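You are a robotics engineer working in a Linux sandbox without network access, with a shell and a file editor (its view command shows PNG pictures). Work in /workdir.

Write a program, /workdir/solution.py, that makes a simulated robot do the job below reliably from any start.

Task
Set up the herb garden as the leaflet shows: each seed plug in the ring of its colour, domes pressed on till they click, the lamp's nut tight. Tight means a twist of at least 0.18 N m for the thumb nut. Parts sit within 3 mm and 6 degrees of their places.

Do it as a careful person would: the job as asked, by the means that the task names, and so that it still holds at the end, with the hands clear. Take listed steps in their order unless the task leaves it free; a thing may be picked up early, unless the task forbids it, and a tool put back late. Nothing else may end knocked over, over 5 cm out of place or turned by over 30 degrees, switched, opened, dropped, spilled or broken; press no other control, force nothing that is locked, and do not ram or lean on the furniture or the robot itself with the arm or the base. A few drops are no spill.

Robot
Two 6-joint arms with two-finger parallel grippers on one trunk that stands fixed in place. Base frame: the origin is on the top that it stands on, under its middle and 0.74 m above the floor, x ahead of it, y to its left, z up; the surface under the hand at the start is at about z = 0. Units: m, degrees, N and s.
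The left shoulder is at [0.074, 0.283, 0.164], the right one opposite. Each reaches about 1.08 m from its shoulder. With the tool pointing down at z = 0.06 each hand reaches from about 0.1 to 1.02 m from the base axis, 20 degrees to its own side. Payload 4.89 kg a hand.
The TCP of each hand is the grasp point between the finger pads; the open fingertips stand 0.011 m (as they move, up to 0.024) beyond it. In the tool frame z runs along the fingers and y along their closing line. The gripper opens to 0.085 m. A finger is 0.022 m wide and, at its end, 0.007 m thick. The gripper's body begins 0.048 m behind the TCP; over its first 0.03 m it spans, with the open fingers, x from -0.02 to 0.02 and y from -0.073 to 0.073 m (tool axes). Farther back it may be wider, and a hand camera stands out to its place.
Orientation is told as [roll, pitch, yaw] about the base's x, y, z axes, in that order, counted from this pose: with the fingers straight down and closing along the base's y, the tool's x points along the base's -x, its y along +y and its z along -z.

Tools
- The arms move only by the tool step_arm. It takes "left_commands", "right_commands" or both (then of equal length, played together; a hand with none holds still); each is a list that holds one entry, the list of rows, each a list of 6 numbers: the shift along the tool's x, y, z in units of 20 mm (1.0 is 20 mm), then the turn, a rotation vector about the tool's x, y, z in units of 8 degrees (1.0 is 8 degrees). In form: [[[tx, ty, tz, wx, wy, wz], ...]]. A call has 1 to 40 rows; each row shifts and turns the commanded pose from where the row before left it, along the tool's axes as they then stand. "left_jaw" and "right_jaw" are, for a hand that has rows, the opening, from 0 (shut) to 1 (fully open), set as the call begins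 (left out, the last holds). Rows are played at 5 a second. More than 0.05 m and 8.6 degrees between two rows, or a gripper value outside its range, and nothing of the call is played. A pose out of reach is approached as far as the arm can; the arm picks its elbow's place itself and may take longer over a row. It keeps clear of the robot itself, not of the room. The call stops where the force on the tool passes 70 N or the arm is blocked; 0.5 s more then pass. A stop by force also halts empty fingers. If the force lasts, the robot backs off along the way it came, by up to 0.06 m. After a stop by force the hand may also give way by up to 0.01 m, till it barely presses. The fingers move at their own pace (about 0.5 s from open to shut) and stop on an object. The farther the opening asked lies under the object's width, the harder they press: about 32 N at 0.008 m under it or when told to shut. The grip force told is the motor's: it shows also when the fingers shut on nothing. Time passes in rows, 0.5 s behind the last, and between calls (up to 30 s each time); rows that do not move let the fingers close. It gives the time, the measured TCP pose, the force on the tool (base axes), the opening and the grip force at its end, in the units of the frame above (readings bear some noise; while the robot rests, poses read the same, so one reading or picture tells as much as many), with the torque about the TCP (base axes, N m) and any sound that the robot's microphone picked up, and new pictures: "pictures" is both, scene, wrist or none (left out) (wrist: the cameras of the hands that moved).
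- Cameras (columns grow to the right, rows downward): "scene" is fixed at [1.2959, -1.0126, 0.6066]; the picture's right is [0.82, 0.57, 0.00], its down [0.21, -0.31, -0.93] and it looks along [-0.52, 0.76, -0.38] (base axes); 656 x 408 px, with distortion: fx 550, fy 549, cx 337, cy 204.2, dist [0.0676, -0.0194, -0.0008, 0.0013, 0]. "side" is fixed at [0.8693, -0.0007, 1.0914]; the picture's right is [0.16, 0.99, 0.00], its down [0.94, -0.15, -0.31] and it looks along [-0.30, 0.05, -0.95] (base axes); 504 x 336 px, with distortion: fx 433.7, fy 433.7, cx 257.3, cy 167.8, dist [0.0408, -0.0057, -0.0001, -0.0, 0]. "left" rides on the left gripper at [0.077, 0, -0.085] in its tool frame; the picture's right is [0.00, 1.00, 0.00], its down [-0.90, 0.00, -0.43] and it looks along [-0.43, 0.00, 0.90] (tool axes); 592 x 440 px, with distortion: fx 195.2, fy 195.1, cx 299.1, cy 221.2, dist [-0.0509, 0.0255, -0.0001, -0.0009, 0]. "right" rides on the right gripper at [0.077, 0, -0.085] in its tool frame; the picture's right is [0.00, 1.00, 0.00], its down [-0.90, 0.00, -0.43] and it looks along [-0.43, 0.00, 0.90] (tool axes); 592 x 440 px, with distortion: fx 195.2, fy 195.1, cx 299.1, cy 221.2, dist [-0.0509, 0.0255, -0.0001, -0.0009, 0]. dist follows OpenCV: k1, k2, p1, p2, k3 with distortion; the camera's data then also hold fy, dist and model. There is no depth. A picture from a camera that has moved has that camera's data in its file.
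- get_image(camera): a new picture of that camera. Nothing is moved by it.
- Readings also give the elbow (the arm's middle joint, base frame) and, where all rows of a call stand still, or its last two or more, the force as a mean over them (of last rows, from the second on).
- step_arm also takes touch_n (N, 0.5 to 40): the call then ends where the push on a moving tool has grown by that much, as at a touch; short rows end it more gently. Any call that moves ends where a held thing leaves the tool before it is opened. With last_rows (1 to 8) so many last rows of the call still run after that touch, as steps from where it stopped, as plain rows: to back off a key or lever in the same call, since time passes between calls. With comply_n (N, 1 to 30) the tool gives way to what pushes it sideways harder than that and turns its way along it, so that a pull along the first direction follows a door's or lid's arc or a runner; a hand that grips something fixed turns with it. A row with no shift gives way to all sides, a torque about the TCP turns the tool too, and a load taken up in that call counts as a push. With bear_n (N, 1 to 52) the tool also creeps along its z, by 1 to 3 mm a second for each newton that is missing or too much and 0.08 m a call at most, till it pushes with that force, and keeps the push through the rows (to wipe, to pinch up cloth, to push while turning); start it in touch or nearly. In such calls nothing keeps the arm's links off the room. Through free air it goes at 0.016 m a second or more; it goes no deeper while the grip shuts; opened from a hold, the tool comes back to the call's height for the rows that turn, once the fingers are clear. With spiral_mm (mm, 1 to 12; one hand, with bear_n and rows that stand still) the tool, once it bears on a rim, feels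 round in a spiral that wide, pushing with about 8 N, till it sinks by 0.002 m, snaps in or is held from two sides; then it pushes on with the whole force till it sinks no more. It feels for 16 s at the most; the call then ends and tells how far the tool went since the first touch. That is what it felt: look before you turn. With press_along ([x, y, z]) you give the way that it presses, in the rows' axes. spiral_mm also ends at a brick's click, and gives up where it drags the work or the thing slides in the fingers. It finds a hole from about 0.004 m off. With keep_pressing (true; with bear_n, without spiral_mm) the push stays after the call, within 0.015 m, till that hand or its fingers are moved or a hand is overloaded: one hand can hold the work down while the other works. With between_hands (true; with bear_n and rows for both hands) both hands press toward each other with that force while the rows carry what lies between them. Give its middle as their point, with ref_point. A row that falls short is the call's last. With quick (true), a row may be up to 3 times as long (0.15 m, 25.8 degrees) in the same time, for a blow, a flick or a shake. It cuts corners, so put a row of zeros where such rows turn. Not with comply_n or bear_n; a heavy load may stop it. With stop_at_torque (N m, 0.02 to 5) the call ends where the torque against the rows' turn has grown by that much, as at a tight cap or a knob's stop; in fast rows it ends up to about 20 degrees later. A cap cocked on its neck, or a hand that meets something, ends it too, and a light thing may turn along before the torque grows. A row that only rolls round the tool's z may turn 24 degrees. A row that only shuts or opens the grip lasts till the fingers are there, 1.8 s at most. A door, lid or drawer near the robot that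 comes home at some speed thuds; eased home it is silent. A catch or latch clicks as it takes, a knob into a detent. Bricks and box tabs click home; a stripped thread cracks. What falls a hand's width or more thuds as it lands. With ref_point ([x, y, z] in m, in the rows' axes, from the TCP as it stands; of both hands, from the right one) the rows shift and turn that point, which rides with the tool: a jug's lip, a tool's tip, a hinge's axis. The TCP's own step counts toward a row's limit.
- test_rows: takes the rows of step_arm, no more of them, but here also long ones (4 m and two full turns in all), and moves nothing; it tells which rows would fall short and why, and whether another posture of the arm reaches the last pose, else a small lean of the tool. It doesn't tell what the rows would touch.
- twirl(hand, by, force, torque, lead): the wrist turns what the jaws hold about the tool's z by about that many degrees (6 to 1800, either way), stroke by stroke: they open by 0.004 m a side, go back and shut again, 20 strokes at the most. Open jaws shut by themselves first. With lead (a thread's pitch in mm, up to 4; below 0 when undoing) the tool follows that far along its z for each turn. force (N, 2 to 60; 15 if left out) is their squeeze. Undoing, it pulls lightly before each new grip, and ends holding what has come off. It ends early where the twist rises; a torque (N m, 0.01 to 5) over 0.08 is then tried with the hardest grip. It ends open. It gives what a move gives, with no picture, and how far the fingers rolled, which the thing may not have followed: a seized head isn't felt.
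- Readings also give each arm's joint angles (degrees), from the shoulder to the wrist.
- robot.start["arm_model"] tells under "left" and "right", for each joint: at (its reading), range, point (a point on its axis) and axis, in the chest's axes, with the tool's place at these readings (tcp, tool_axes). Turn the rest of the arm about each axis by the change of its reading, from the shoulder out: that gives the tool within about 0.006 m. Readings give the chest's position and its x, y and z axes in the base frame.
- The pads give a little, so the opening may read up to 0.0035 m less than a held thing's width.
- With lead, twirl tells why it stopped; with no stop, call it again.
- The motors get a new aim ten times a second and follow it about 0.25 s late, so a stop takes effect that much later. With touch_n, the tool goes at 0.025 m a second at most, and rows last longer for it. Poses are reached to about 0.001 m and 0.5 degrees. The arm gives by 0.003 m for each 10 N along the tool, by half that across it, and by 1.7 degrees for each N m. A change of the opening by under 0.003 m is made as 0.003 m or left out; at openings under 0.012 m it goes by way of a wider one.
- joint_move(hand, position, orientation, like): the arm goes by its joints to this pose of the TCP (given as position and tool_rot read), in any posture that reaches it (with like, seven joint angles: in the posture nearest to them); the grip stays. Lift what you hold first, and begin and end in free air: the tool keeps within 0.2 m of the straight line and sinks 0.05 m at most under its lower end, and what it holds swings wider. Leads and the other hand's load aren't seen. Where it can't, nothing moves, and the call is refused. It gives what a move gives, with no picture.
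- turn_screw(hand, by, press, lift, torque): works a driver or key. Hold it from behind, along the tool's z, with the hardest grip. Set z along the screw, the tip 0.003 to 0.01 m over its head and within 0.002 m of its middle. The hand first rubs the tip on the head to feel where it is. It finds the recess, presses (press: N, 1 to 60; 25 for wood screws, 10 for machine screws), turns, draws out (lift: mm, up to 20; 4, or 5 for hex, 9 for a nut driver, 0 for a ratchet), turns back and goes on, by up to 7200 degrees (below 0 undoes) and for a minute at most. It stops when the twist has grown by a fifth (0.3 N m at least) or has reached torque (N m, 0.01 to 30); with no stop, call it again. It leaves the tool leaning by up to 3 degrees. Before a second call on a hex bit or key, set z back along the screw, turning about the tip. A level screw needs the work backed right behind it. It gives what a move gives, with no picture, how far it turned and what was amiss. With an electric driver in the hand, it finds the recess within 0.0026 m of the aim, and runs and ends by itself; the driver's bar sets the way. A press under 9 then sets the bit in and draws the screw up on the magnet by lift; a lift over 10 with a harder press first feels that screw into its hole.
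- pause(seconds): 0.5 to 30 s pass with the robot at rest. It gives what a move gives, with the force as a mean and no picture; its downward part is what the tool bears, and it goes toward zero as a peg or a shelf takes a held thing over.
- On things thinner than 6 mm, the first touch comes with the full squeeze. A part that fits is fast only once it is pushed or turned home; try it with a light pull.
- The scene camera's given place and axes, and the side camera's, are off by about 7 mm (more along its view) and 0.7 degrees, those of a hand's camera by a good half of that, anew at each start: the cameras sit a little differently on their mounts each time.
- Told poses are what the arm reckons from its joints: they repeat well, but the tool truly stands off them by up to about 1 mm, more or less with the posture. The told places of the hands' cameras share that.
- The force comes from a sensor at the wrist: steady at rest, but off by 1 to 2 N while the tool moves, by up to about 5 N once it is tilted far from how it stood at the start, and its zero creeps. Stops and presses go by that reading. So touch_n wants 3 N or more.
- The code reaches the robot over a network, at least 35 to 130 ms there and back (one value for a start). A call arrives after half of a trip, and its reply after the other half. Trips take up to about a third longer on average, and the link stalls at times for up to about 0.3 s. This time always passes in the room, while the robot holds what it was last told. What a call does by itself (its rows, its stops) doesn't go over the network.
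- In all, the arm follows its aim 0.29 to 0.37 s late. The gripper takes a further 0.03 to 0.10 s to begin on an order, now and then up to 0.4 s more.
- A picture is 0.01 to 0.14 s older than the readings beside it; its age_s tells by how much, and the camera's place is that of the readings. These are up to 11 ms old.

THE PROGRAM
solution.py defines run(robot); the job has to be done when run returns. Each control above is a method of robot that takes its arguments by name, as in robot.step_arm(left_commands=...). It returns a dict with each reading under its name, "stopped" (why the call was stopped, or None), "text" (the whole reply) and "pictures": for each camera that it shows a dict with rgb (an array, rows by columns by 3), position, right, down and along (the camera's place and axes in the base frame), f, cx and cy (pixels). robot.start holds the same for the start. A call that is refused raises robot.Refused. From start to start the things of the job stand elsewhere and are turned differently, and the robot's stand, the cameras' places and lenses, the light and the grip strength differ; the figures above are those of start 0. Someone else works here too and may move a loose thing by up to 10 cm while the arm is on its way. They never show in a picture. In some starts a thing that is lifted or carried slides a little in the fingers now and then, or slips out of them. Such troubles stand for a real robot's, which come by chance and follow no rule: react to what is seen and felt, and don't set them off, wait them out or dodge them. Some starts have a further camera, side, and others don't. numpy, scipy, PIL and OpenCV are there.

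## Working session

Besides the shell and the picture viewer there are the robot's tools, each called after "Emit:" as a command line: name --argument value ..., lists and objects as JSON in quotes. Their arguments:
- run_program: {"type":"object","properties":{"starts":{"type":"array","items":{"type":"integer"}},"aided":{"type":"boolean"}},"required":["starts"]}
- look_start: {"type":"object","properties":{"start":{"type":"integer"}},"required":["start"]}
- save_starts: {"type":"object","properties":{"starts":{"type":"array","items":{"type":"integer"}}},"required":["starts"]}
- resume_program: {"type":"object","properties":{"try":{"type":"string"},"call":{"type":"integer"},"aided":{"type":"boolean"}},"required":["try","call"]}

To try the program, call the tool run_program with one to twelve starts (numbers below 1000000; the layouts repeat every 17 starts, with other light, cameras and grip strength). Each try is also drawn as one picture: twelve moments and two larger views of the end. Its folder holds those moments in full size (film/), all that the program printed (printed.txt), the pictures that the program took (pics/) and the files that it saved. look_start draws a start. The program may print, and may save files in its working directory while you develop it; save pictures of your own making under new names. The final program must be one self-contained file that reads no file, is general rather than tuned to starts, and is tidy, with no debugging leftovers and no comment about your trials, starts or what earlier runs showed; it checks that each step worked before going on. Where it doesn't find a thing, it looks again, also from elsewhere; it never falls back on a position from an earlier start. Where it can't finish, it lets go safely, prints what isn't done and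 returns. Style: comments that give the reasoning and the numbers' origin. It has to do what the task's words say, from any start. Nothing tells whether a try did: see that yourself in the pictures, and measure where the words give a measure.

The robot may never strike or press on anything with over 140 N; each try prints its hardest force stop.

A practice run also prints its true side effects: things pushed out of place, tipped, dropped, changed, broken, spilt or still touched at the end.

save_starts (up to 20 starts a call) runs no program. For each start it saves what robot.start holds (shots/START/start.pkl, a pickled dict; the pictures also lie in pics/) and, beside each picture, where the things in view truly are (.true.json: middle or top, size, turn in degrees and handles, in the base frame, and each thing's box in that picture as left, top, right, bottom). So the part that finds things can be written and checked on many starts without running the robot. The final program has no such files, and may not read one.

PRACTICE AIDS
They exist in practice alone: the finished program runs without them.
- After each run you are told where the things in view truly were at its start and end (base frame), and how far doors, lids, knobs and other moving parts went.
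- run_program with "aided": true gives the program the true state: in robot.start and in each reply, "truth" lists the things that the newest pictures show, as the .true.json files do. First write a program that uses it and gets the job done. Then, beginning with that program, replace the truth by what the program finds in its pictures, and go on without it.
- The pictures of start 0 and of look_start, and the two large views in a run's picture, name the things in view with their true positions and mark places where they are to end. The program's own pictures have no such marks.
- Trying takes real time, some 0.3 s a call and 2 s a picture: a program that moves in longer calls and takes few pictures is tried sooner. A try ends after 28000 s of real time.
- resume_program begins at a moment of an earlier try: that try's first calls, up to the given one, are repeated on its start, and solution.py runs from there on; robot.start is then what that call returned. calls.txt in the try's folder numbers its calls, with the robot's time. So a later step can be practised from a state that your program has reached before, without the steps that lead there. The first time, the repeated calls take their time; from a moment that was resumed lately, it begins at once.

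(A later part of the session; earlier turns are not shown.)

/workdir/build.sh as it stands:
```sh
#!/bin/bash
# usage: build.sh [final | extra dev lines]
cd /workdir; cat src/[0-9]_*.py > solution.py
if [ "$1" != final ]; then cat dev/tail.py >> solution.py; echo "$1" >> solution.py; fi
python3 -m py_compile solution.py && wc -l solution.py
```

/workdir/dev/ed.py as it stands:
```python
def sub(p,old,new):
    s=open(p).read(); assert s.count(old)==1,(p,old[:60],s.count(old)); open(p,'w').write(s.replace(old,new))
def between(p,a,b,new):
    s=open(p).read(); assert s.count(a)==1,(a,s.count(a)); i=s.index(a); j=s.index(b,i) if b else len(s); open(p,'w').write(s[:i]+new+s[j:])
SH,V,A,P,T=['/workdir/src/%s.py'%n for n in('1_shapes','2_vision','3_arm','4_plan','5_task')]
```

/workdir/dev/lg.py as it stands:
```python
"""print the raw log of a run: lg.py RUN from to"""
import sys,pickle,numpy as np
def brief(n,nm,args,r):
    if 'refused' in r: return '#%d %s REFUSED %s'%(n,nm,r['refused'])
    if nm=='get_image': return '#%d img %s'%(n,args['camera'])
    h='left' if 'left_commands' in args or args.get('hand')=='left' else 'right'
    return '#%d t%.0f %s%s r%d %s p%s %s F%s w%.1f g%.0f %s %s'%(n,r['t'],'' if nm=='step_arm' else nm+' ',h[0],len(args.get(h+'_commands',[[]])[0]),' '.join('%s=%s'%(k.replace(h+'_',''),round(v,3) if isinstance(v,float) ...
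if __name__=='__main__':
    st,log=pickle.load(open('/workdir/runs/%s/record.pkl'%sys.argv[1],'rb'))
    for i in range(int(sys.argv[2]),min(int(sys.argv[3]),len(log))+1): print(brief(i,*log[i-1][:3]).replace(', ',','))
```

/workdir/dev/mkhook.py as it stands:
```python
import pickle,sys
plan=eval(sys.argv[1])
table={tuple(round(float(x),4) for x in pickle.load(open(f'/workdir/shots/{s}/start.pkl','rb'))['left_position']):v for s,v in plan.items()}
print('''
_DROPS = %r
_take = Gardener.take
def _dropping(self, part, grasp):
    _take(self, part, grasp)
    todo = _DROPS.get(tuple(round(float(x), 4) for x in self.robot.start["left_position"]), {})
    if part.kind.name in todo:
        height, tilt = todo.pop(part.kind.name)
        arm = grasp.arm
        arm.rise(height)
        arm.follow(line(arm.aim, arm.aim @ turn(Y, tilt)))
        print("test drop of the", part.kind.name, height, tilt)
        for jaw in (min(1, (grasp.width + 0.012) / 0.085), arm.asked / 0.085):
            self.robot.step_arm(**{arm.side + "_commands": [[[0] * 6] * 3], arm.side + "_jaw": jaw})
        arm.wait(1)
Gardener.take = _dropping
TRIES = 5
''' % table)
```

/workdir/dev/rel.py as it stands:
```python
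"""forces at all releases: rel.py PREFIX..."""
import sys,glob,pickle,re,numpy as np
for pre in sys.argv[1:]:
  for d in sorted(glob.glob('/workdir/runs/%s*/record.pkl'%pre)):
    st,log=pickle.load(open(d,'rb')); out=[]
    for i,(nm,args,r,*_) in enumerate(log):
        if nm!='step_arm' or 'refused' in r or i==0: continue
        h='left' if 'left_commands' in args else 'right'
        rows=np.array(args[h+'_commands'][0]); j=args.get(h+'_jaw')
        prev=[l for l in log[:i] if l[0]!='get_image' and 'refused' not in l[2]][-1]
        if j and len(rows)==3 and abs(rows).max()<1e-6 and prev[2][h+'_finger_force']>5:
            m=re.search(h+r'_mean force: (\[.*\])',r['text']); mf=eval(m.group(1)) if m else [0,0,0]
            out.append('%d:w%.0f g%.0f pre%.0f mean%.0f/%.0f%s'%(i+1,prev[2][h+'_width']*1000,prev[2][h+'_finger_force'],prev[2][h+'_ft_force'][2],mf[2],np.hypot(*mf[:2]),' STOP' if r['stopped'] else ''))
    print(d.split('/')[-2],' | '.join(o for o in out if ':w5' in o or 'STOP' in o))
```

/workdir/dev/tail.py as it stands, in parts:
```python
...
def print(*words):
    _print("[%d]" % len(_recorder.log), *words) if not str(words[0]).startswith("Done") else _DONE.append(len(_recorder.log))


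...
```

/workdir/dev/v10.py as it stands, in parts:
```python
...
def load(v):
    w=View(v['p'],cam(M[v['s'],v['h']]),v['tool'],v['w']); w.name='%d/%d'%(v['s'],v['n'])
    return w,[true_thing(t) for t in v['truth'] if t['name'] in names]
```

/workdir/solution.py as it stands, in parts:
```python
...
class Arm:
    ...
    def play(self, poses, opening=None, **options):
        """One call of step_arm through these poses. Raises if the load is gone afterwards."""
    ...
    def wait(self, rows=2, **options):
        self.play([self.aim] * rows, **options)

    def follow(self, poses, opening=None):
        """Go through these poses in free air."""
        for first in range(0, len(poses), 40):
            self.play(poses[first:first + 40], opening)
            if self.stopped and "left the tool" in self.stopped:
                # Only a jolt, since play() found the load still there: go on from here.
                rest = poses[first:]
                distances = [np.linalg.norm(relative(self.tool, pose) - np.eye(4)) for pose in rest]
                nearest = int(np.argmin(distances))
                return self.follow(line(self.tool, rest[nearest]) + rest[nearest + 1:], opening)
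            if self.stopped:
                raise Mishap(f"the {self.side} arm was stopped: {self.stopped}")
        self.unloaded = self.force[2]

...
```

Emit:
run_program --starts '[100,101,102,103,104,105,106,107,108,109,110,111]'

```text
start 100: the program ran to its end; ended at 888 s after 306 calls; force stops 0; side effects: none; picture: runs/021_start100/film.png
truly, at the start (base frame, m): herb tank middle [0.521, -0.013, 0.038], turned 88.0 degrees; planting deck middle [0.451, -0.332, 0.016], turned 94.0 degrees; net basket middle [0.555, -0.414, 0.035], turned 94.0 degrees; basil seed plug middle [0.61, 0.361, 0.04], turned 87.0 degrees; net basket middle [0.548, -0.325, 0.035], turned 94.0 degrees; chive seed plug middle [0.603, 0.227, 0.04], turned 87.0 degrees; net basket middle [0.541, -0.235, 0.035], turned 94.0 degrees; catnip seed plug middle [0.607, 0.294, 0.04], turned 87.0 degrees; lamp post middle [0.539, 0.331, 0.022], turned 177.0 degrees; grow lamp middle [0.438, 0.336, 0.019], turned 87.0 degrees; clear dome middle [0.631, -0.408, 0.023], turned 94.0 degrees; clear dome middle [0.624, -0.319, 0.023], turned 94.0 degrees; clear dome middle [0.617, -0.229, 0.023], turned 94.0 degrees; thumb nut middle [0.614, 0.426, 0.013], turned 87.0 degrees; herb garden tray middle [0.517, 0.331, 0.009], turned 87.0 degrees; herb garden tray middle [0.526, -0.326, 0.008], turned 94.0 degrees
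truly, at the end (base frame, m): herb tank middle [0.521, -0.013, 0.038], turned 88.0 degrees; planting deck middle [0.533, -0.013, 0.079], turned 88.0 degrees; net basket middle [0.525, -0.092, 0.074], turned 125.0 degrees; basil seed plug middle [0.525, -0.092, 0.083], turned 46.0 degrees; net basket middle [0.527, -0.012, 0.074], turned 134.0 degrees; chive seed plug middle [0.527, -0.012, 0.083], turned 57.0 degrees; net basket middle [0.529, 0.068, 0.074], turned 120.0 degrees; catnip seed plug middle [0.529, 0.067, 0.083], turned 69.0 degrees; lamp post middle [0.467, -0.011, 0.139], turned -92.0 degrees; grow lamp middle [0.5, -0.013, 0.228], turned 87.0 degrees; clear dome middle [0.525, -0.092, 0.116], turned 118.0 degrees; clear dome middle [0.527, -0.012, 0.116], turned 129.0 degrees; clear dome middle [0.529, 0.068, 0.116], turned 120.0 degrees; thumb nut middle [0.468, -0.011, 0.246], turned 14.0 degrees; herb garden leaflet middle [0.228, -0.104, 0.133], turned 96.0 degrees; herb garden tray middle [0.526, -0.326, 0.008], turned 94.0 degrees
[306] The herb garden is set up.
[306] calls 306 cpu 94 wall 1172
[306] steps ended at [64, 80, 96, 112, 130, 148, 166, 187, 207, 228, 247, 267, 292]

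start 101: the program ran to its end; ended at 872 s after 315 calls; force stops 0; side effects: none; picture: runs/021_start101/film.png
truly, at the start (base frame, m): herb tank middle [0.524, -0.07, 0.038], turned 8.0 degrees; planting deck middle [0.432, -0.401, 0.016], turned 90.0 degrees; net basket middle [0.529, -0.491, 0.035], turned 90.0 degrees; basil seed plug middle [0.605, 0.271, 0.04], turned 88.0 degrees; net basket middle [0.529, -0.401, 0.035], turned 90.0 degrees; chive seed plug middle [0.6, 0.136, 0.04], turned 88.0 degrees; net basket middle [0.529, -0.312, 0.035], turned 90.0 degrees; catnip seed plug middle [0.603, 0.203, 0.04], turned 88.0 degrees; lamp post middle [0.534, 0.239, 0.022], turned 178.0 degrees; grow lamp middle [0.433, 0.242, 0.019], turned 88.0 degrees; clear dome middle [0.605, -0.491, 0.023], turned 90.0 degrees; clear dome middle [0.605, -0.401, 0.023], turned 90.0 degrees; clear dome middle [0.605, -0.312, 0.023], turned 90.0 degrees; thumb nut middle [0.607, 0.336, 0.013], turned 88.0 degrees; herb garden tray middle [0.512, 0.239, 0.009], turned 88.0 degrees; herb garden tray middle [0.507, -0.401, 0.008], turned 90.0 degrees
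truly, at the end (base frame, m): herb tank middle [0.524, -0.07, 0.038], turned 8.0 degrees; planting deck middle [0.526, -0.081, 0.079], turned 8.0 degrees; net basket middle [0.526, -0.075, 0.074], turned 127.0 degrees; basil seed plug middle [0.448, -0.087, 0.083], turned 45.0 degrees; net basket middle [0.447, -0.086, 0.074], turned 125.0 degrees; chive seed plug middle [0.527, -0.075, 0.083], turned 64.0 degrees; net basket middle [0.605, -0.064, 0.074], turned 98.0 degrees; catnip seed plug middle [0.605, -0.064, 0.083], turned 53.0 degrees; lamp post middle [0.517, -0.016, 0.139], turned 8.0 degrees; grow lamp middle [0.521, -0.048, 0.228], turned 8.0 degrees; clear dome middle [0.526, -0.075, 0.116], turned 128.0 degrees; clear dome middle [0.447, -0.086, 0.116], turned 130.0 degrees; clear dome middle [0.605, -0.064, 0.116], turned 111.0 degrees; thumb nut middle [0.517, -0.017, 0.246], turned 34.0 degrees; herb garden tray middle [0.507, -0.401, 0.008], turned 90.0 degrees; herb garden tray middle [0.512, 0.239, 0.009], turned 88.0 degrees
[315] The herb garden is set up.
[315] calls 315 cpu 85 wall 1146
[315] steps ended at [65, 83, 99, 116, 135, 153, 170, 193, 213, 235, 258, 276, 300]

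start 102: the program ran to its end; ended at 890 s after 324 calls; force stops 0; side effects: none; picture: runs/021_start102/film.png
truly, at the start (base frame, m): herb tank middle [0.515, -0.074, 0.038], turned 7.0 degrees; planting deck middle [0.44, -0.315, 0.016], turned 90.0 degrees; net basket middle [0.537, -0.405, 0.035], turned 90.0 degrees; basil seed plug middle [0.636, 0.336, 0.04], turned 89.0 degrees; net basket middle [0.537, -0.315, 0.035], turned 90.0 degrees; chive seed plug middle [0.634, 0.201, 0.04], turned 89.0 degrees; net basket middle [0.537, -0.225, 0.035], turned 90.0 degrees; catnip seed plug middle [0.635, 0.268, 0.04], turned 89.0 degrees; lamp post middle [0.566, 0.303, 0.022], turned 179.0 degrees; grow lamp middle [0.465, 0.305, 0.019], turned 89.0 degrees; clear dome middle [0.613, -0.405, 0.023], turned 90.0 degrees; clear dome middle [0.613, -0.315, 0.023], turned 90.0 degrees; clear dome middle [0.613, -0.225, 0.023], turned 90.0 degrees; thumb nut middle [0.638, 0.401, 0.013], turned 89.0 degrees; herb garden tray middle [0.515, -0.315, 0.008], turned 90.0 degrees; herb garden tray middle [0.544, 0.303, 0.009], turned 89.0 degrees
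truly, at the end (base frame, m): herb tank middle [0.515, -0.074, 0.038], turned 7.0 degrees; planting deck middle [0.517, -0.086, 0.079], turned 7.0 degrees; net basket middle [0.438, -0.09, 0.074], turned 127.0 degrees; basil seed plug middle [0.438, -0.09, 0.083], turned 48.0 degrees; net basket middle [0.517, -0.08, 0.074], turned 111.0 degrees; chive seed plug middle [0.518, -0.08, 0.083], turned 64.0 degrees; net basket middle [0.596, -0.071, 0.074], turned 96.0 degrees; catnip seed plug middle [0.597, -0.071, 0.083], turned 42.0 degrees; lamp post middle [0.509, -0.02, 0.139], turned 7.0 degrees; grow lamp middle [0.513, -0.053, 0.228], turned 6.0 degrees; clear dome middle [0.438, -0.09, 0.116], turned 128.0 degrees; clear dome middle [0.517, -0.08, 0.116], turned 115.0 degrees; clear dome middle [0.596, -0.071, 0.116], turned 98.0 degrees; thumb nut middle [0.509, -0.022, 0.246], turned 15.0 degrees; herb garden leaflet middle [0.224, -0.1, 0.133], turned 96.0 degrees; herb garden tray middle [0.515, -0.315, 0.008], turned 90.0 degrees
[56] The deck has to be tried again: the deck is not in the fingers.
[102] The purple basket has to be tried again: the basket was not where it had been seen.
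[324] The herb garden is set up.
[324] calls 324 cpu 95 wall 1161
[324] steps ended at [78, 94, 118, 134, 152, 169, 186, 206, 229, 248, 270, 287, 310]

start 103: the program ran to its end; ended at 883 s after 307 calls; force stops 0; side effects: none; picture: runs/021_start103/film.png
truly, at the start (base frame, m): herb tank middle [0.528, -0.111, 0.038], turned 166.0 degrees; planting deck middle [0.448, -0.426, 0.016], turned 96.0 degrees; net basket middle [0.554, -0.504, 0.035], turned 96.0 degrees; basil seed plug middle [0.629, 0.232, 0.04], turned 91.0 degrees; net basket middle [0.544, -0.415, 0.035], turned 96.0 degrees; chive seed plug middle [0.631, 0.097, 0.04], turned 91.0 degrees; net basket middle [0.535, -0.326, 0.035], turned 96.0 degrees; catnip seed plug middle [0.63, 0.164, 0.04], turned 91.0 degrees; lamp post middle [0.56, 0.197, 0.022], turned -179.0 degrees; grow lamp middle [0.459, 0.196, 0.019], turned 91.0 degrees; clear dome middle [0.63, -0.496, 0.023], turned 96.0 degrees; clear dome middle [0.62, -0.407, 0.023], turned 96.0 degrees; clear dome middle [0.61, -0.318, 0.023], turned 96.0 degrees; thumb nut middle [0.629, 0.297, 0.013], turned 91.0 degrees; herb garden tray middle [0.538, 0.196, 0.009], turned 91.0 degrees; herb garden tray middle [0.523, -0.417, 0.008], turned 96.0 degrees
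truly, at the end (base frame, m): herb tank middle [0.528, -0.111, 0.038], turned 166.0 degrees; planting deck middle [0.532, -0.1, 0.079], turned 166.0 degrees; net basket middle [0.531, -0.105, 0.074], turned 149.0 degrees; basil seed plug middle [0.609, -0.125, 0.083], turned 63.0 degrees; net basket middle [0.609, -0.125, 0.074], turned 124.0 degrees; chive seed plug middle [0.531, -0.105, 0.083], turned 74.0 degrees; net basket middle [0.453, -0.086, 0.074], turned 134.0 degrees; catnip seed plug middle [0.453, -0.087, 0.083], turned 57.0 degrees; lamp post middle [0.515, -0.163, 0.139], turned -14.0 degrees; grow lamp middle [0.523, -0.132, 0.228], turned 165.0 degrees; clear dome middle [0.531, -0.105, 0.116], turned 141.0 degrees; clear dome middle [0.609, -0.125, 0.116], turned 123.0 degrees; clear dome middle [0.453, -0.086, 0.116], turned 123.0 degrees; thumb nut middle [0.515, -0.162, 0.246], turned 24.0 degrees; herb garden tray middle [0.523, -0.417, 0.008], turned 96.0 degrees; green shorts middle [0.286, -0.712, 0.036], its own corners (two of the hem, then the upper outer ends) [[0.246, -0.76, 0.005], [0.356, -0.741, 0.005], [0.373, -0.763, 0.03], [0.243, -0.803, 0.009]], the middle of its top edge [0.371, -0.72, 0.049], 19% lying open
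[307] The herb garden is set up.
[307] calls 307 cpu 89 wall 1164
[307] steps ended at [65, 81, 98, 115, 133, 151, 167, 190, 210, 229, 248, 266, 292]

start 104: the program ran to its end; ended at 796 s after 278 calls; force stops 0; side effects: none; picture: runs/021_start104/film.png
truly, at the start (base frame, m): herb tank middle [0.463, -0.093, 0.038], turned -33.0 degrees; planting deck middle [0.386, -0.408, 0.016], turned 89.0 degrees; net basket middle [0.481, -0.5, 0.035], turned 89.0 degrees; basil seed plug middle [0.568, 0.238, 0.04], turned 87.0 degrees; net basket middle [0.483, -0.41, 0.035], turned 89.0 degrees; chive seed plug middle [0.56, 0.103, 0.04], turned 87.0 degrees; net basket middle [0.485, -0.321, 0.035], turned 89.0 degrees; catnip seed plug middle [0.564, 0.17, 0.04], turned 87.0 degrees; lamp post middle [0.496, 0.207, 0.022], turned 177.0 degrees; grow lamp middle [0.396, 0.212, 0.019], turned 87.0 degrees; clear dome middle [0.557, -0.502, 0.023], turned 89.0 degrees; clear dome middle [0.559, -0.412, 0.023], turned 89.0 degrees; clear dome middle [0.561, -0.323, 0.023], turned 89.0 degrees; thumb nut middle [0.572, 0.303, 0.013], turned 87.0 degrees; herb garden tray middle [0.474, 0.208, 0.009], turned 87.0 degrees; herb garden tray middle [0.461, -0.41, 0.008], turned 89.0 degrees
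truly, at the end (base frame, m): herb tank middle [0.463, -0.093, 0.038], turned -33.0 degrees; planting deck middle [0.458, -0.102, 0.079], turned -33.0 degrees; net basket middle [0.529, -0.141, 0.074], turned 129.0 degrees; basil seed plug middle [0.395, -0.055, 0.083], turned 52.0 degrees; net basket middle [0.462, -0.097, 0.074], turned 130.0 degrees; chive seed plug middle [0.462, -0.096, 0.083], turned 68.0 degrees; net basket middle [0.394, -0.054, 0.074], turned 120.0 degrees; catnip seed plug middle [0.529, -0.141, 0.083], turned 53.0 degrees; lamp post middle [0.492, -0.047, 0.139], turned -33.0 degrees; grow lamp middle [0.474, -0.074, 0.228], turned -34.0 degrees; clear dome middle [0.529, -0.141, 0.116], turned 133.0 degrees; clear dome middle [0.394, -0.054, 0.116], turned 143.0 degrees; clear dome middle [0.462, -0.097, 0.116], turned 114.0 degrees; thumb nut middle [0.492, -0.048, 0.246], turned 36.0 degrees; herb garden tray middle [0.461, -0.41, 0.008], turned 89.0 degrees; herb garden tray middle [0.474, 0.208, 0.009], turned 87.0 degrees
[278] The herb garden is set up.
[278] calls 278 cpu 83 wall 1058
[278] steps ended at [53, 71, 87, 103, 122, 140, 156, 177, 196, 218, 237, 254, 277]

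start 105: the program ran to its end; ended at 864 s after 321 calls; force stops 0; side effects: none; picture: runs/021_start105/film.png
truly, at the start (base frame, m): herb tank middle [0.512, -0.121, 0.038], turned 90.0 degrees; planting deck middle [0.435, -0.431, 0.016], turned 92.0 degrees; net basket middle [0.535, -0.517, 0.035], turned 92.0 degrees; basil seed plug middle [0.618, 0.244, 0.04], turned 89.0 degrees; net basket middle [0.532, -0.428, 0.035], turned 92.0 degrees; chive seed plug middle [0.615, 0.109, 0.04], turned 89.0 degrees; net basket middle [0.529, -0.338, 0.035], turned 92.0 degrees; catnip seed plug middle [0.616, 0.176, 0.04], turned 89.0 degrees; lamp post middle [0.547, 0.211, 0.022], turned 179.0 degrees; grow lamp middle [0.447, 0.212, 0.019], turned 89.0 degrees; clear dome middle [0.611, -0.515, 0.023], turned 92.0 degrees; clear dome middle [0.608, -0.425, 0.023], turned 92.0 degrees; clear dome middle [0.605, -0.336, 0.023], turned 92.0 degrees; thumb nut middle [0.619, 0.309, 0.013], turned 89.0 degrees; herb garden tray middle [0.525, 0.211, 0.009], turned 89.0 degrees; herb garden tray middle [0.51, -0.428, 0.008], turned 92.0 degrees
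truly, at the end (base frame, m): herb tank middle [0.512, -0.121, 0.038], turned 90.0 degrees; planting deck middle [0.524, -0.12, 0.079], turned 90.0 degrees; net basket middle [0.519, -0.04, 0.074], turned 150.0 degrees; basil seed plug middle [0.518, -0.2, 0.083], turned 48.0 degrees; net basket middle [0.518, -0.2, 0.074], turned 122.0 degrees; chive seed plug middle [0.52, -0.12, 0.083], turned 69.0 degrees; net basket middle [0.519, -0.12, 0.074], turned 104.0 degrees; catnip seed plug middle [0.519, -0.039, 0.083], turned 69.0 degrees; lamp post middle [0.458, -0.12, 0.139], turned 90.0 degrees; grow lamp middle [0.491, -0.121, 0.228], turned 88.0 degrees; clear dome middle [0.519, -0.04, 0.116], turned 148.0 degrees; clear dome middle [0.518, -0.2, 0.116], turned 121.0 degrees; clear dome middle [0.519, -0.12, 0.116], turned 107.0 degrees; thumb nut middle [0.459, -0.12, 0.246], turned 32.0 degrees; herb garden leaflet middle [0.223, -0.135, 0.133], turned 82.0 degrees; herb garden tray middle [0.51, -0.428, 0.008], turned 92.0 degrees
[321] The herb garden is set up.
[321] calls 321 cpu 81 wall 1139
[321] steps ended at [64, 83, 99, 115, 134, 151, 167, 188, 209, 228, 263, 282, 307]

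start 106: the program ran to its end; ended at 850 s after 297 calls; force stops 0; side effects: none; picture: runs/021_start106/film.png
truly, at the start (base frame, m): herb tank middle [0.532, -0.113, 0.038], turned -158.0 degrees; planting deck middle [0.454, -0.406, 0.016], turned 83.0 degrees; net basket middle [0.538, -0.507, 0.035], turned 83.0 degrees; basil seed plug middle [0.633, 0.264, 0.04], turned 88.0 degrees; net basket middle [0.55, -0.418, 0.035], turned 83.0 degrees; chive seed plug middle [0.628, 0.129, 0.04], turned 88.0 degrees; net basket middle [0.561, -0.329, 0.035], turned 83.0 degrees; catnip seed plug middle [0.631, 0.196, 0.04], turned 88.0 degrees; lamp post middle [0.562, 0.233, 0.022], turned 178.0 degrees; grow lamp middle [0.462, 0.236, 0.019], turned 88.0 degrees; clear dome middle [0.614, -0.517, 0.023], turned 83.0 degrees; clear dome middle [0.625, -0.428, 0.023], turned 83.0 degrees; clear dome middle [0.637, -0.339, 0.023], turned 83.0 degrees; thumb nut middle [0.636, 0.329, 0.013], turned 88.0 degrees; herb garden tray middle [0.54, 0.233, 0.009], turned 88.0 degrees; herb garden tray middle [0.528, -0.415, 0.008], turned 83.0 degrees
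truly, at the end (base frame, m): herb tank middle [0.532, -0.113, 0.038], turned -158.0 degrees; planting deck middle [0.528, -0.103, 0.079], turned -157.0 degrees; net basket middle [0.531, -0.107, 0.074], turned 128.0 degrees; basil seed plug middle [0.605, -0.077, 0.083], turned 50.0 degrees; net basket middle [0.605, -0.077, 0.074], turned 122.0 degrees; chive seed plug middle [0.531, -0.108, 0.083], turned 64.0 degrees; net basket middle [0.457, -0.139, 0.074], turned 104.0 degrees; catnip seed plug middle [0.458, -0.139, 0.083], turned 49.0 degrees; lamp post middle [0.552, -0.163, 0.139], turned 22.0 degrees; grow lamp middle [0.54, -0.134, 0.228], turned -158.0 degrees; clear dome middle [0.457, -0.139, 0.116], turned 119.0 degrees; clear dome middle [0.605, -0.077, 0.116], turned 123.0 degrees; clear dome middle [0.531, -0.107, 0.116], turned 102.0 degrees; thumb nut middle [0.552, -0.162, 0.246], turned 32.0 degrees; herb garden tray middle [0.528, -0.415, 0.008], turned 83.0 degrees; green shorts middle [0.286, -0.712, 0.036], its own corners (two of the hem, then the upper outer ends) [[0.246, -0.76, 0.005], [0.356, -0.74, 0.005], [0.373, -0.763, 0.03], [0.243, -0.803, 0.009]], the middle of its top edge [0.371, -0.72, 0.049], 19% lying open
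[210] The orange dome has to be tried again: the dome was not where it had been seen.
[297] The herb garden is set up.
[297] calls 297 cpu 88 wall 1132
[297] steps ended at [55, 73, 91, 107, 124, 142, 158, 181, 202, 229, 252, 271, 296]

start 107: the program ran to its end; ended at 893 s after 310 calls; force stops 0; side effects: none; picture: runs/021_start107/film.png
truly, at the start (base frame, m): herb tank middle [0.518, -0.142, 0.038], turned 7.0 degrees; planting deck middle [0.433, -0.433, 0.016], turned 92.0 degrees; net basket middle [0.533, -0.519, 0.035], turned 92.0 degrees; basil seed plug middle [0.634, 0.262, 0.04], turned 90.0 degrees; net basket middle [0.53, -0.43, 0.035], turned 92.0 degrees; chive seed plug middle [0.635, 0.127, 0.04], turned 90.0 degrees; net basket middle [0.527, -0.34, 0.035], turned 92.0 degrees; catnip seed plug middle [0.635, 0.194, 0.04], turned 90.0 degrees; lamp post middle [0.565, 0.227, 0.022], turned -180.0 degrees; grow lamp middle [0.464, 0.226, 0.019], turned 90.0 degrees; clear dome middle [0.609, -0.517, 0.023], turned 92.0 degrees; clear dome middle [0.606, -0.427, 0.023], turned 92.0 degrees; clear dome middle [0.603, -0.338, 0.023], turned 92.0 degrees; thumb nut middle [0.634, 0.327, 0.013], turned 90.0 degrees; herb garden tray middle [0.508, -0.43, 0.008], turned 92.0 degrees; herb garden tray middle [0.543, 0.227, 0.009], turned 90.0 degrees
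truly, at the end (base frame, m): herb tank middle [0.487, -0.05, 0.038], turned 6.0 degrees; planting deck middle [0.489, -0.06, 0.079], turned 6.0 degrees; net basket middle [0.568, -0.046, 0.074], turned 138.0 degrees; basil seed plug middle [0.409, -0.062, 0.083], turned 52.0 degrees; net basket middle [0.409, -0.062, 0.074], turned 141.0 degrees; chive seed plug middle [0.489, -0.054, 0.083], turned 64.0 degrees; net basket middle [0.489, -0.054, 0.074], turned 137.0 degrees; catnip seed plug middle [0.568, -0.046, 0.083], turned 63.0 degrees; lamp post middle [0.482, 0.004, 0.139], turned 6.0 degrees; grow lamp middle [0.485, -0.028, 0.228], turned 5.0 degrees; clear dome middle [0.568, -0.046, 0.116], turned 146.0 degrees; clear dome middle [0.409, -0.062, 0.116], turned 140.0 degrees; clear dome middle [0.489, -0.054, 0.116], turned 117.0 degrees; thumb nut middle [0.482, 0.003, 0.246], turned 32.0 degrees; herb garden leaflet middle [0.208, -0.145, 0.133], turned 96.0 degrees; herb garden tray middle [0.508, -0.43, 0.008], turned 92.0 degrees
[9] Looking again: the tank is not where it was seen.
[310] The herb garden is set up.
[310] calls 310 cpu 89 wall 1143
[310] steps ended at [70, 87, 103, 119, 138, 154, 170, 191, 210, 231, 252, 269, 295]

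start 108: the program ran to its end; ended at 924 s after 322 calls; force stops 0; side effects: none; picture: runs/021_start108/film.png
truly, at the start (base frame, m): herb tank middle [0.518, -0.066, 0.038], turned -152.0 degrees; planting deck middle [0.45, -0.376, 0.016], turned 90.0 degrees; net basket middle [0.548, -0.466, 0.035], turned 90.0 degrees; basil seed plug middle [0.612, 0.289, 0.04], turned 90.0 degrees; net basket middle [0.547, -0.376, 0.035], turned 90.0 degrees; chive seed plug middle [0.612, 0.154, 0.04], turned 90.0 degrees; net basket middle [0.547, -0.286, 0.035], turned 90.0 degrees; catnip seed plug middle [0.612, 0.221, 0.04], turned 90.0 degrees; lamp post middle [0.542, 0.255, 0.022], turned 180.0 degrees; grow lamp middle [0.442, 0.254, 0.019], turned 90.0 degrees; clear dome middle [0.624, -0.465, 0.023], turned 90.0 degrees; clear dome middle [0.623, -0.376, 0.023], turned 90.0 degrees; clear dome middle [0.623, -0.286, 0.023], turned 90.0 degrees; thumb nut middle [0.612, 0.354, 0.013], turned 90.0 degrees; herb garden tray middle [0.525, -0.376, 0.008], turned 90.0 degrees; herb garden tray middle [0.52, 0.254, 0.009], turned 90.0 degrees
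truly, at the end (base frame, m): herb tank middle [0.518, -0.066, 0.038], turned -153.0 degrees; planting deck middle [0.513, -0.055, 0.079], turned -153.0 degrees; net basket middle [0.516, -0.06, 0.074], turned 141.0 degrees; basil seed plug middle [0.587, -0.022, 0.083], turned 54.0 degrees; net basket middle [0.587, -0.022, 0.074], turned 125.0 degrees; chive seed plug middle [0.516, -0.06, 0.083], turned 69.0 degrees; net basket middle [0.445, -0.096, 0.074], turned 121.0 degrees; catnip seed plug middle [0.445, -0.096, 0.083], turned 56.0 degrees; lamp post middle [0.542, -0.114, 0.139], turned 27.0 degrees; grow lamp middle [0.528, -0.085, 0.228], turned -153.0 degrees; clear dome middle [0.587, -0.022, 0.116], turned 131.0 degrees; clear dome middle [0.516, -0.06, 0.116], turned 119.0 degrees; clear dome middle [0.445, -0.096, 0.116], turned 117.0 degrees; thumb nut middle [0.542, -0.113, 0.246], turned 66.0 degrees; herb garden tray middle [0.525, -0.376, 0.008], turned 90.0 degrees; herb garden tray middle [0.52, 0.254, 0.009], turned 90.0 degrees
[176] The green dome has to be tried again: the dome was not where it had been seen.
[322] The herb garden is set up.
[322] calls 322 cpu 100 wall 1236
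[322] steps ended at [63, 81, 99, 115, 133, 149, 167, 195, 214, 233, 268, 285, 308]

start 109: the program ran to its end; ended at 849 s after 311 calls; force stops 0; side effects: none; picture: runs/021_start109/film.png
truly, at the start (base frame, m): herb tank middle [0.548, -0.097, 0.038], turned 16.0 degrees; planting deck middle [0.44, -0.395, 0.016], turned 85.0 degrees; net basket middle [0.529, -0.492, 0.035], turned 85.0 degrees; basil seed plug middle [0.618, 0.212, 0.04], turned 84.0 degrees; net basket middle [0.536, -0.402, 0.035], turned 85.0 degrees; chive seed plug middle [0.604, 0.077, 0.04], turned 84.0 degrees; net basket middle [0.544, -0.313, 0.035], turned 85.0 degrees; catnip seed plug middle [0.611, 0.144, 0.04], turned 84.0 degrees; lamp post middle [0.545, 0.185, 0.022], turned 174.0 degrees; grow lamp middle [0.445, 0.195, 0.019], turned 84.0 degrees; clear dome middle [0.605, -0.498, 0.023], turned 85.0 degrees; clear dome middle [0.612, -0.409, 0.023], turned 85.0 degrees; clear dome middle [0.619, -0.319, 0.023], turned 85.0 degrees; thumb nut middle [0.625, 0.276, 0.013], turned 84.0 degrees; herb garden tray middle [0.523, 0.186, 0.009], turned 84.0 degrees; herb garden tray middle [0.515, -0.401, 0.008], turned 85.0 degrees
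truly, at the end (base frame, m): herb tank middle [0.548, -0.097, 0.038], turned 16.0 degrees; planting deck middle [0.552, -0.108, 0.079], turned 16.0 degrees; net basket middle [0.551, -0.102, 0.074], turned 123.0 degrees; basil seed plug middle [0.474, -0.123, 0.083], turned 58.0 degrees; net basket middle [0.474, -0.123, 0.074], turned 118.0 degrees; chive seed plug middle [0.551, -0.102, 0.083], turned 70.0 degrees; net basket middle [0.628, -0.08, 0.074], turned 106.0 degrees; catnip seed plug middle [0.628, -0.08, 0.083], turned 70.0 degrees; lamp post middle [0.533, -0.045, 0.139], turned 16.0 degrees; grow lamp middle [0.541, -0.077, 0.228], turned 14.0 degrees; clear dome middle [0.551, -0.102, 0.116], turned 132.0 degrees; clear dome middle [0.474, -0.123, 0.116], turned 113.0 degrees; clear dome middle [0.628, -0.08, 0.116], turned 100.0 degrees; thumb nut middle [0.534, -0.046, 0.246], turned 23.0 degrees; herb garden tray middle [0.515, -0.401, 0.008], turned 85.0 degrees
[311] The herb garden is set up.
[311] calls 311 cpu 77 wall 1108
[311] steps ended at [65, 84, 100, 117, 134, 150, 167, 187, 210, 231, 256, 274, 297]

start 110: the program ran to its end; ended at 920 s after 327 calls; force stops 0; side effects: none; picture: runs/021_start110/film.png
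truly, at the start (base frame, m): herb tank middle [0.549, -0.111, 0.038], turned -172.0 degrees; planting deck middle [0.451, -0.407, 0.016], turned 84.0 degrees; net basket middle [0.539, -0.505, 0.035], turned 84.0 degrees; basil seed plug middle [0.628, 0.237, 0.04], turned 94.0 degrees; net basket middle [0.548, -0.416, 0.035], turned 84.0 degrees; chive seed plug middle [0.637, 0.102, 0.04], turned 94.0 degrees; net basket middle [0.557, -0.327, 0.035], turned 84.0 degrees; catnip seed plug middle [0.633, 0.169, 0.04], turned 94.0 degrees; lamp post middle [0.561, 0.198, 0.022], turned -176.0 degrees; grow lamp middle [0.46, 0.191, 0.019], turned 94.0 degrees; clear dome middle [0.615, -0.512, 0.023], turned 84.0 degrees; clear dome middle [0.624, -0.423, 0.023], turned 84.0 degrees; clear dome middle [0.632, -0.334, 0.023], turned 84.0 degrees; thumb nut middle [0.624, 0.302, 0.013], turned 94.0 degrees; herb garden tray middle [0.526, -0.414, 0.008], turned 84.0 degrees; herb garden tray middle [0.539, 0.196, 0.009], turned 94.0 degrees
truly, at the end (base frame, m): herb tank middle [0.549, -0.11, 0.038], turned -172.0 degrees; planting deck middle [0.548, -0.098, 0.079], turned -172.0 degrees; net basket middle [0.55, -0.103, 0.074], turned 135.0 degrees; basil seed plug middle [0.629, -0.092, 0.083], turned 57.0 degrees; net basket middle [0.629, -0.092, 0.074], turned 120.0 degrees; chive seed plug middle [0.55, -0.103, 0.083], turned 71.0 degrees; net basket middle [0.471, -0.114, 0.074], turned 112.0 degrees; catnip seed plug middle [0.471, -0.114, 0.083], turned 72.0 degrees; lamp post middle [0.557, -0.164, 0.139], turned 8.0 degrees; grow lamp middle [0.552, -0.131, 0.228], turned -173.0 degrees; clear dome middle [0.471, -0.114, 0.116], turned 132.0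 degrees; clear dome middle [0.629, -0.092, 0.116], turned 125.0 degrees; clear dome middle [0.55, -0.103, 0.116], turned 105.0 degrees; thumb nut middle [0.557, -0.163, 0.246], turned 39.0 degrees; herb garden tray middle [0.526, -0.414, 0.008], turned 84.0 degrees
[327] The herb garden is set up.
[327] calls 327 cpu 87 wall 1218
[327] steps ended at [68, 84, 101, 117, 134, 150, 170, 192, 213, 232, 268, 288, 313]

start 111: the program ran to its end; ended at 876 s after 308 calls; force stops 0; side effects: none; picture: runs/021_start111/film.png
truly, at the start (base frame, m): herb tank middle [0.506, -0.037, 0.038], turned 158.0 degrees; planting deck middle [0.45, -0.315, 0.016], turned 87.0 degrees; net basket middle [0.543, -0.409, 0.035], turned 87.0 degrees; basil seed plug middle [0.621, 0.304, 0.04], turned 84.0 degrees; net basket middle [0.547, -0.32, 0.035], turned 87.0 degrees; chive seed plug middle [0.606, 0.17, 0.04], turned 84.0 degrees; net basket middle [0.551, -0.23, 0.035], turned 87.0 degrees; catnip seed plug middle [0.613, 0.237, 0.04], turned 84.0 degrees; lamp post middle [0.547, 0.277, 0.022], turned 174.0 degrees; grow lamp middle [0.447, 0.288, 0.019], turned 84.0 degrees; clear dome middle [0.619, -0.413, 0.023], turned 87.0 degrees; clear dome middle [0.623, -0.323, 0.023], turned 87.0 degrees; clear dome middle [0.627, -0.234, 0.023], turned 87.0 degrees; thumb nut middle [0.628, 0.369, 0.013], turned 84.0 degrees; herb garden tray middle [0.525, -0.319, 0.008], turned 87.0 degrees; herb garden tray middle [0.525, 0.279, 0.009], turned 84.0 degrees
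truly, at the end (base frame, m): herb tank middle [0.506, -0.037, 0.038], turned 158.0 degrees; planting deck middle [0.511, -0.026, 0.079], turned 158.0 degrees; net basket middle [0.583, -0.062, 0.074], turned 129.0 degrees; basil seed plug middle [0.583, -0.061, 0.083], turned 44.0 degrees; net basket middle [0.51, -0.031, 0.074], turned 120.0 degrees; chive seed plug middle [0.51, -0.032, 0.083], turned 62.0 degrees; net basket middle [0.436, 0.0, 0.074], turned 107.0 degrees; catnip seed plug middle [0.436, 0.0, 0.083], turned 47.0 degrees; lamp post middle [0.485, -0.087, 0.139], turned 158.0 degrees; grow lamp middle [0.498, -0.057, 0.228], turned 156.0 degrees; clear dome middle [0.583, -0.062, 0.116], turned 126.0 degrees; clear dome middle [0.51, -0.031, 0.116], turned 122.0 degrees; clear dome middle [0.436, 0.0, 0.116], turned 112.0 degrees; thumb nut middle [0.486, -0.086, 0.246], turned 1.0 degrees; green shorts middle [0.286, -0.612, 0.036], its own corners (two of the hem, then the upper outer ends) [[0.246, -0.66, 0.005], [0.356, -0.641, 0.005], [0.373, -0.663, 0.03], [0.243, -0.703, 0.009]], the middle of its top edge [0.371, -0.62, 0.049], 19% lying open; clothes basket middle [0.295, -0.61, 0.043], turned 90.0 degrees
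[308] The herb garden is set up.
[308] calls 308 cpu 87 wall 1164
[308] steps ended at [67, 85, 101, 117, 136, 152, 170, 195, 214, 233, 253, 270, 293]
```

View /workdir/runs/021_start102/film.png

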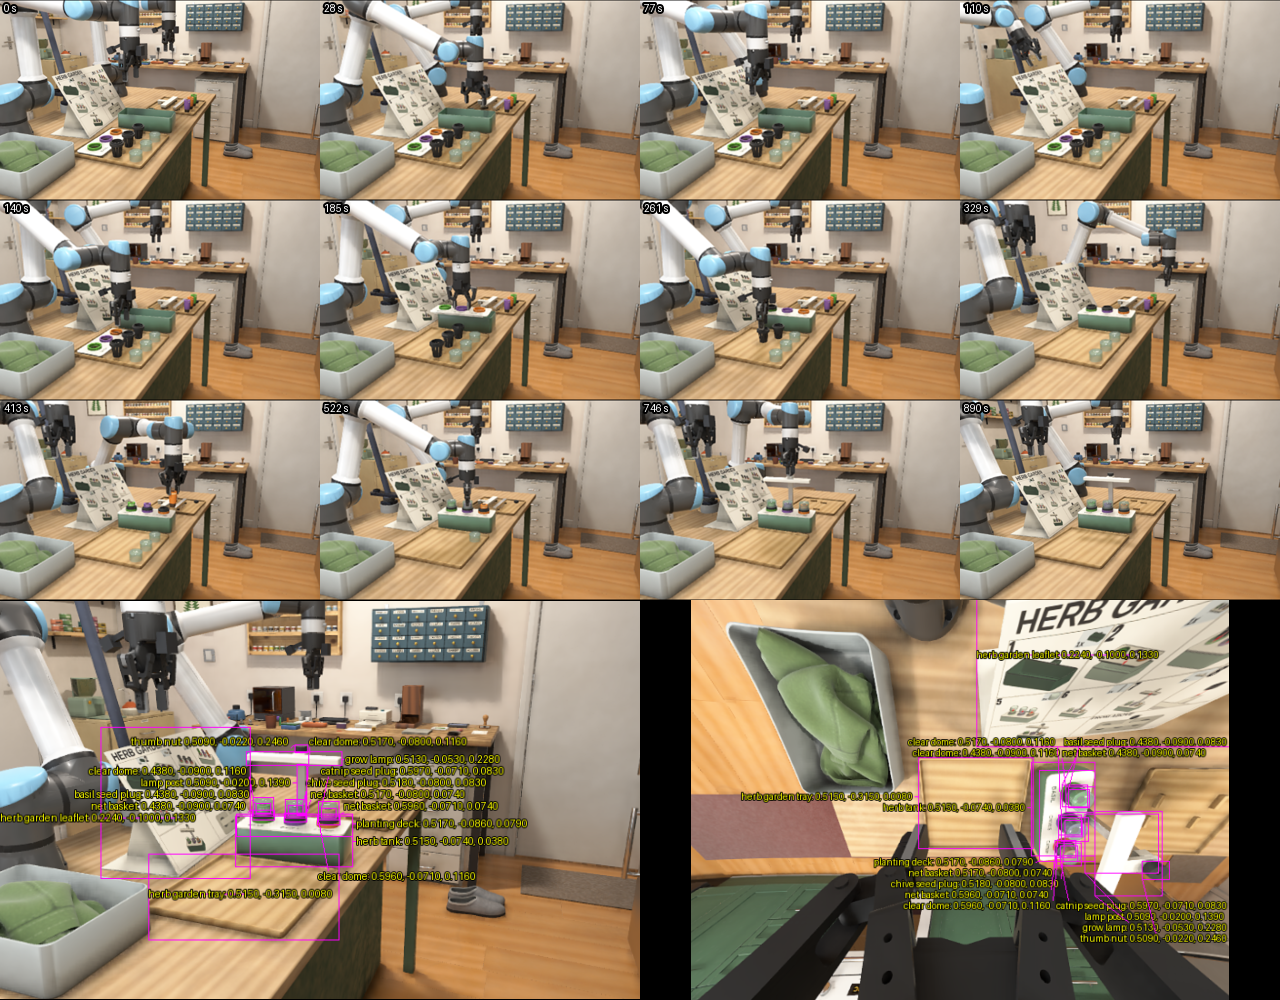

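```bash
cd /workdir/dev; python3 lg.py 021_start102 52 66 | cut -c1-200; ls ../runs/021_start102 ../runs/021_start102/film; python3 rel.py 021 | cut -c1-200 | head -4; python3 - <<'E'
import pickle,glob,re
for d in sorted(glob.glob('/workdir/runs/021*/record.pkl')):
    st,log=pickle.load(open(d,'rb'))
    print(d.split('/')[-2],'snaps',sum('heard: snap' in l[2].get('text','') for l in log),'| twirls',[( (l[2]['stopped'] or '')[:48], l[2][l[1]['hand']+'_moment'][2]) for l in log if l[0]=='twirl'][-1:])
E
```

```text
#52 t144 r r3  p[434.9,-314.4,51.6] [0.2,0.1,-0.2] F[0.4,-0.2,0.0] w64.1 g0  
#53 t146 r r6 touch_n=4 p[435.1,-314.4,37.3] [0.2,0.1,-0.2] F[0.2,0.3,0.3] w64.1 g0  
#54 t148 r r4 jaw=0.0 p[435.1,-314.4,37.4] [0.1,0.0,-0.2] F[-0.3,-0.6,0.4] w54.0 g39  
#55 t149 r r23  p[435.5,-314.1,129.5] [0.1,-0.4,-0.2] F[-0.1,0.1,0.4] w5.5 g4 stopped in row 5 (right hand): the held thing left the tool; 
#56 t154 r r20  p[523.3,-157.5,132.6] [-0.2,0.1,-83.3] F[0.4,0.0,0.1] w0.0 g32  
#57 t156 r r3 jaw=1.0 p[523.4,-157.5,132.6] [-0.2,0.1,-83.3] F[0.2,-0.2,0.0] w85.2 g0  
#58 t161 r r23 jaw=1.0 p[563.5,-202.6,240.0] [0.1,0.0,0.1] F[0.1,0.4,0.1] w85.2 g0  
#59 img right
#60 t163 r r5 jaw=1.0 p[563.6,-122.7,240.1] [0.1,0.0,0.1] F[0.2,0.4,0.7] w85.2 g0  
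#61 img right
#62 t171 r r16 jaw=0.753 p[507.6,-311.2,119.8] [-0.3,0.2,1.7] F[0.1,0.2,0.5] w64.3 g0  
#63 img right
#64 t174 r r9  p[431.0,-314.8,51.8] [-0.1,0.0,2.1] F[0.3,0.4,0.2] w64.3 g0  
#65 img right
#66 t176 r r3  p[430.9,-314.8,51.9] [-0.1,0.0,2.1] F[0.5,0.5,0.4] w64.3 g0  
../runs/021_start102:
calls.txt
film
film.png
fits.pkl
pics
printed.txt
record.pkl
solution.py

../runs/021_start102/film:
00_0s.png
01_28s.png
02_77s.png
03_110s.png
04_140s.png
05_185s.png
06_261s.png
07_329s.png
08_413s.png
09_522s.png
10_746s.png
11_890s.png
021_start100 62:w54 g39 pre4 mean-0/0 | 78:w52 g39 pre-0 mean-0/0 | 94:w52 g39 pre-1 mean-1/1 | 110:w51 g37 pre-1 mean-1/0
021_start101 63:w54 g44 pre2 mean-0/0 | 81:w50 g43 pre-0 mean-0/0 | 97:w50 g43 pre-0 mean-0/0 | 114:w51 g40 pre-0 mean-0/0
021_start102 76:w54 g40 pre4 mean1/0 | 92:w50 g40 pre0 mean0/0 | 116:w50 g39 pre-0 mean0/0 | 132:w50 g39 pre0 mean0/1
021_start103 63:w52 g44 pre6 mean-0/0 | 79:w51 g44 pre0 mean0/0 | 96:w51 g40 pre0 mean0/0 | 113:w50 g43 pre0 mean0/0
021_start100 snaps 3 | twirls [('the twist at the wrist rose to the torque asked ', -0.01)]
021_start101 snaps 3 | twirls [('the twist at the wrist rose to the torque asked ', -0.01)]
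021_start102 snaps 3 | twirls [('the twist at the wrist rose to the torque asked ', 0.0)]
021_start103 snaps 3 | twirls [('the twist at the wrist rose to the torque asked ', 0.0)]
021_start104 snaps 3 | twirls [('the twist at the wrist rose to the torque asked ', -0.01)]
021_start105 snaps 3 | twirls [('the twist at the wrist rose to the torque asked ', 0.04)]
021_start106 snaps 3 | twirls [('the twist at the wrist rose to the torque asked ', -0.01)]
021_start107 snaps 3 | twirls [('the twist at the wrist rose to the torque asked ', 0.0)]
021_start108 snaps 3 | twirls [('the twist at the wrist rose to the torque asked ', 0.0)]
021_start109 snaps 3 | twirls [('the twist at the wrist rose to the torque asked ', 0.01)]
021_start110 snaps 3 | twirls [('the twist at the wrist rose to the torque asked ', -0.01)]
021_start111 snaps 3 | twirls [('the twist at the wrist rose to the torque asked ', -0.01)]
```

```bash
cd /workdir/dev; python3 - <<'E'
from ed import *
sub(A,'''                # Only a jolt, since play() found the load still there: go on from here.
                rest = poses[first:]
''','''                # The fingers get time to shut. If they still hold the load, it was only a jolt.
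                self.wait()
                rest = poses[first:]
''')
E
cd ..; ./build.sh "$(python3 dev/mkhook.py "{1004:{'purple plug':(0.1,0),'dome':(0.07,45)},1005:{'orange plug':(0.05,-30)},1006:{'basket':(0.06,-30),'lamp':(0.04,0)},1009:{'green plug':(0.04,-35),'dome':(0.04,0)},1010:{'purple plug':(0.04,-35),'nut':(0.04,0)},1011:{'orange plug':(0.05,-40),'lamp':(0.05,0)},1012:{'green plug':(0.05,-25),'basket':(0.04,0)},1013:{'orange plug':(0.04,40),'post':(0.04,0)},1014:{'purple plug':(0.06,-30),'dome':(0.05,20)},1015:{'orange plug':(0.04,-45),'basket':(0.05,25)}}" | sed 's/TRIES = 5//')"; tail -5 solution.py
```

```text
1810 solution.py
        print("test drop of the", part.kind.name, height, tilt)
        for jaw in (min(1, (grasp.width + 0.012) / 0.085), arm.asked / 0.085):
            self.robot.step_arm(**{arm.side + "_commands": [[[0] * 6] * 3], arm.side + "_jaw": jaw})
        arm.wait(1)
Gardener.take = _dropping
```

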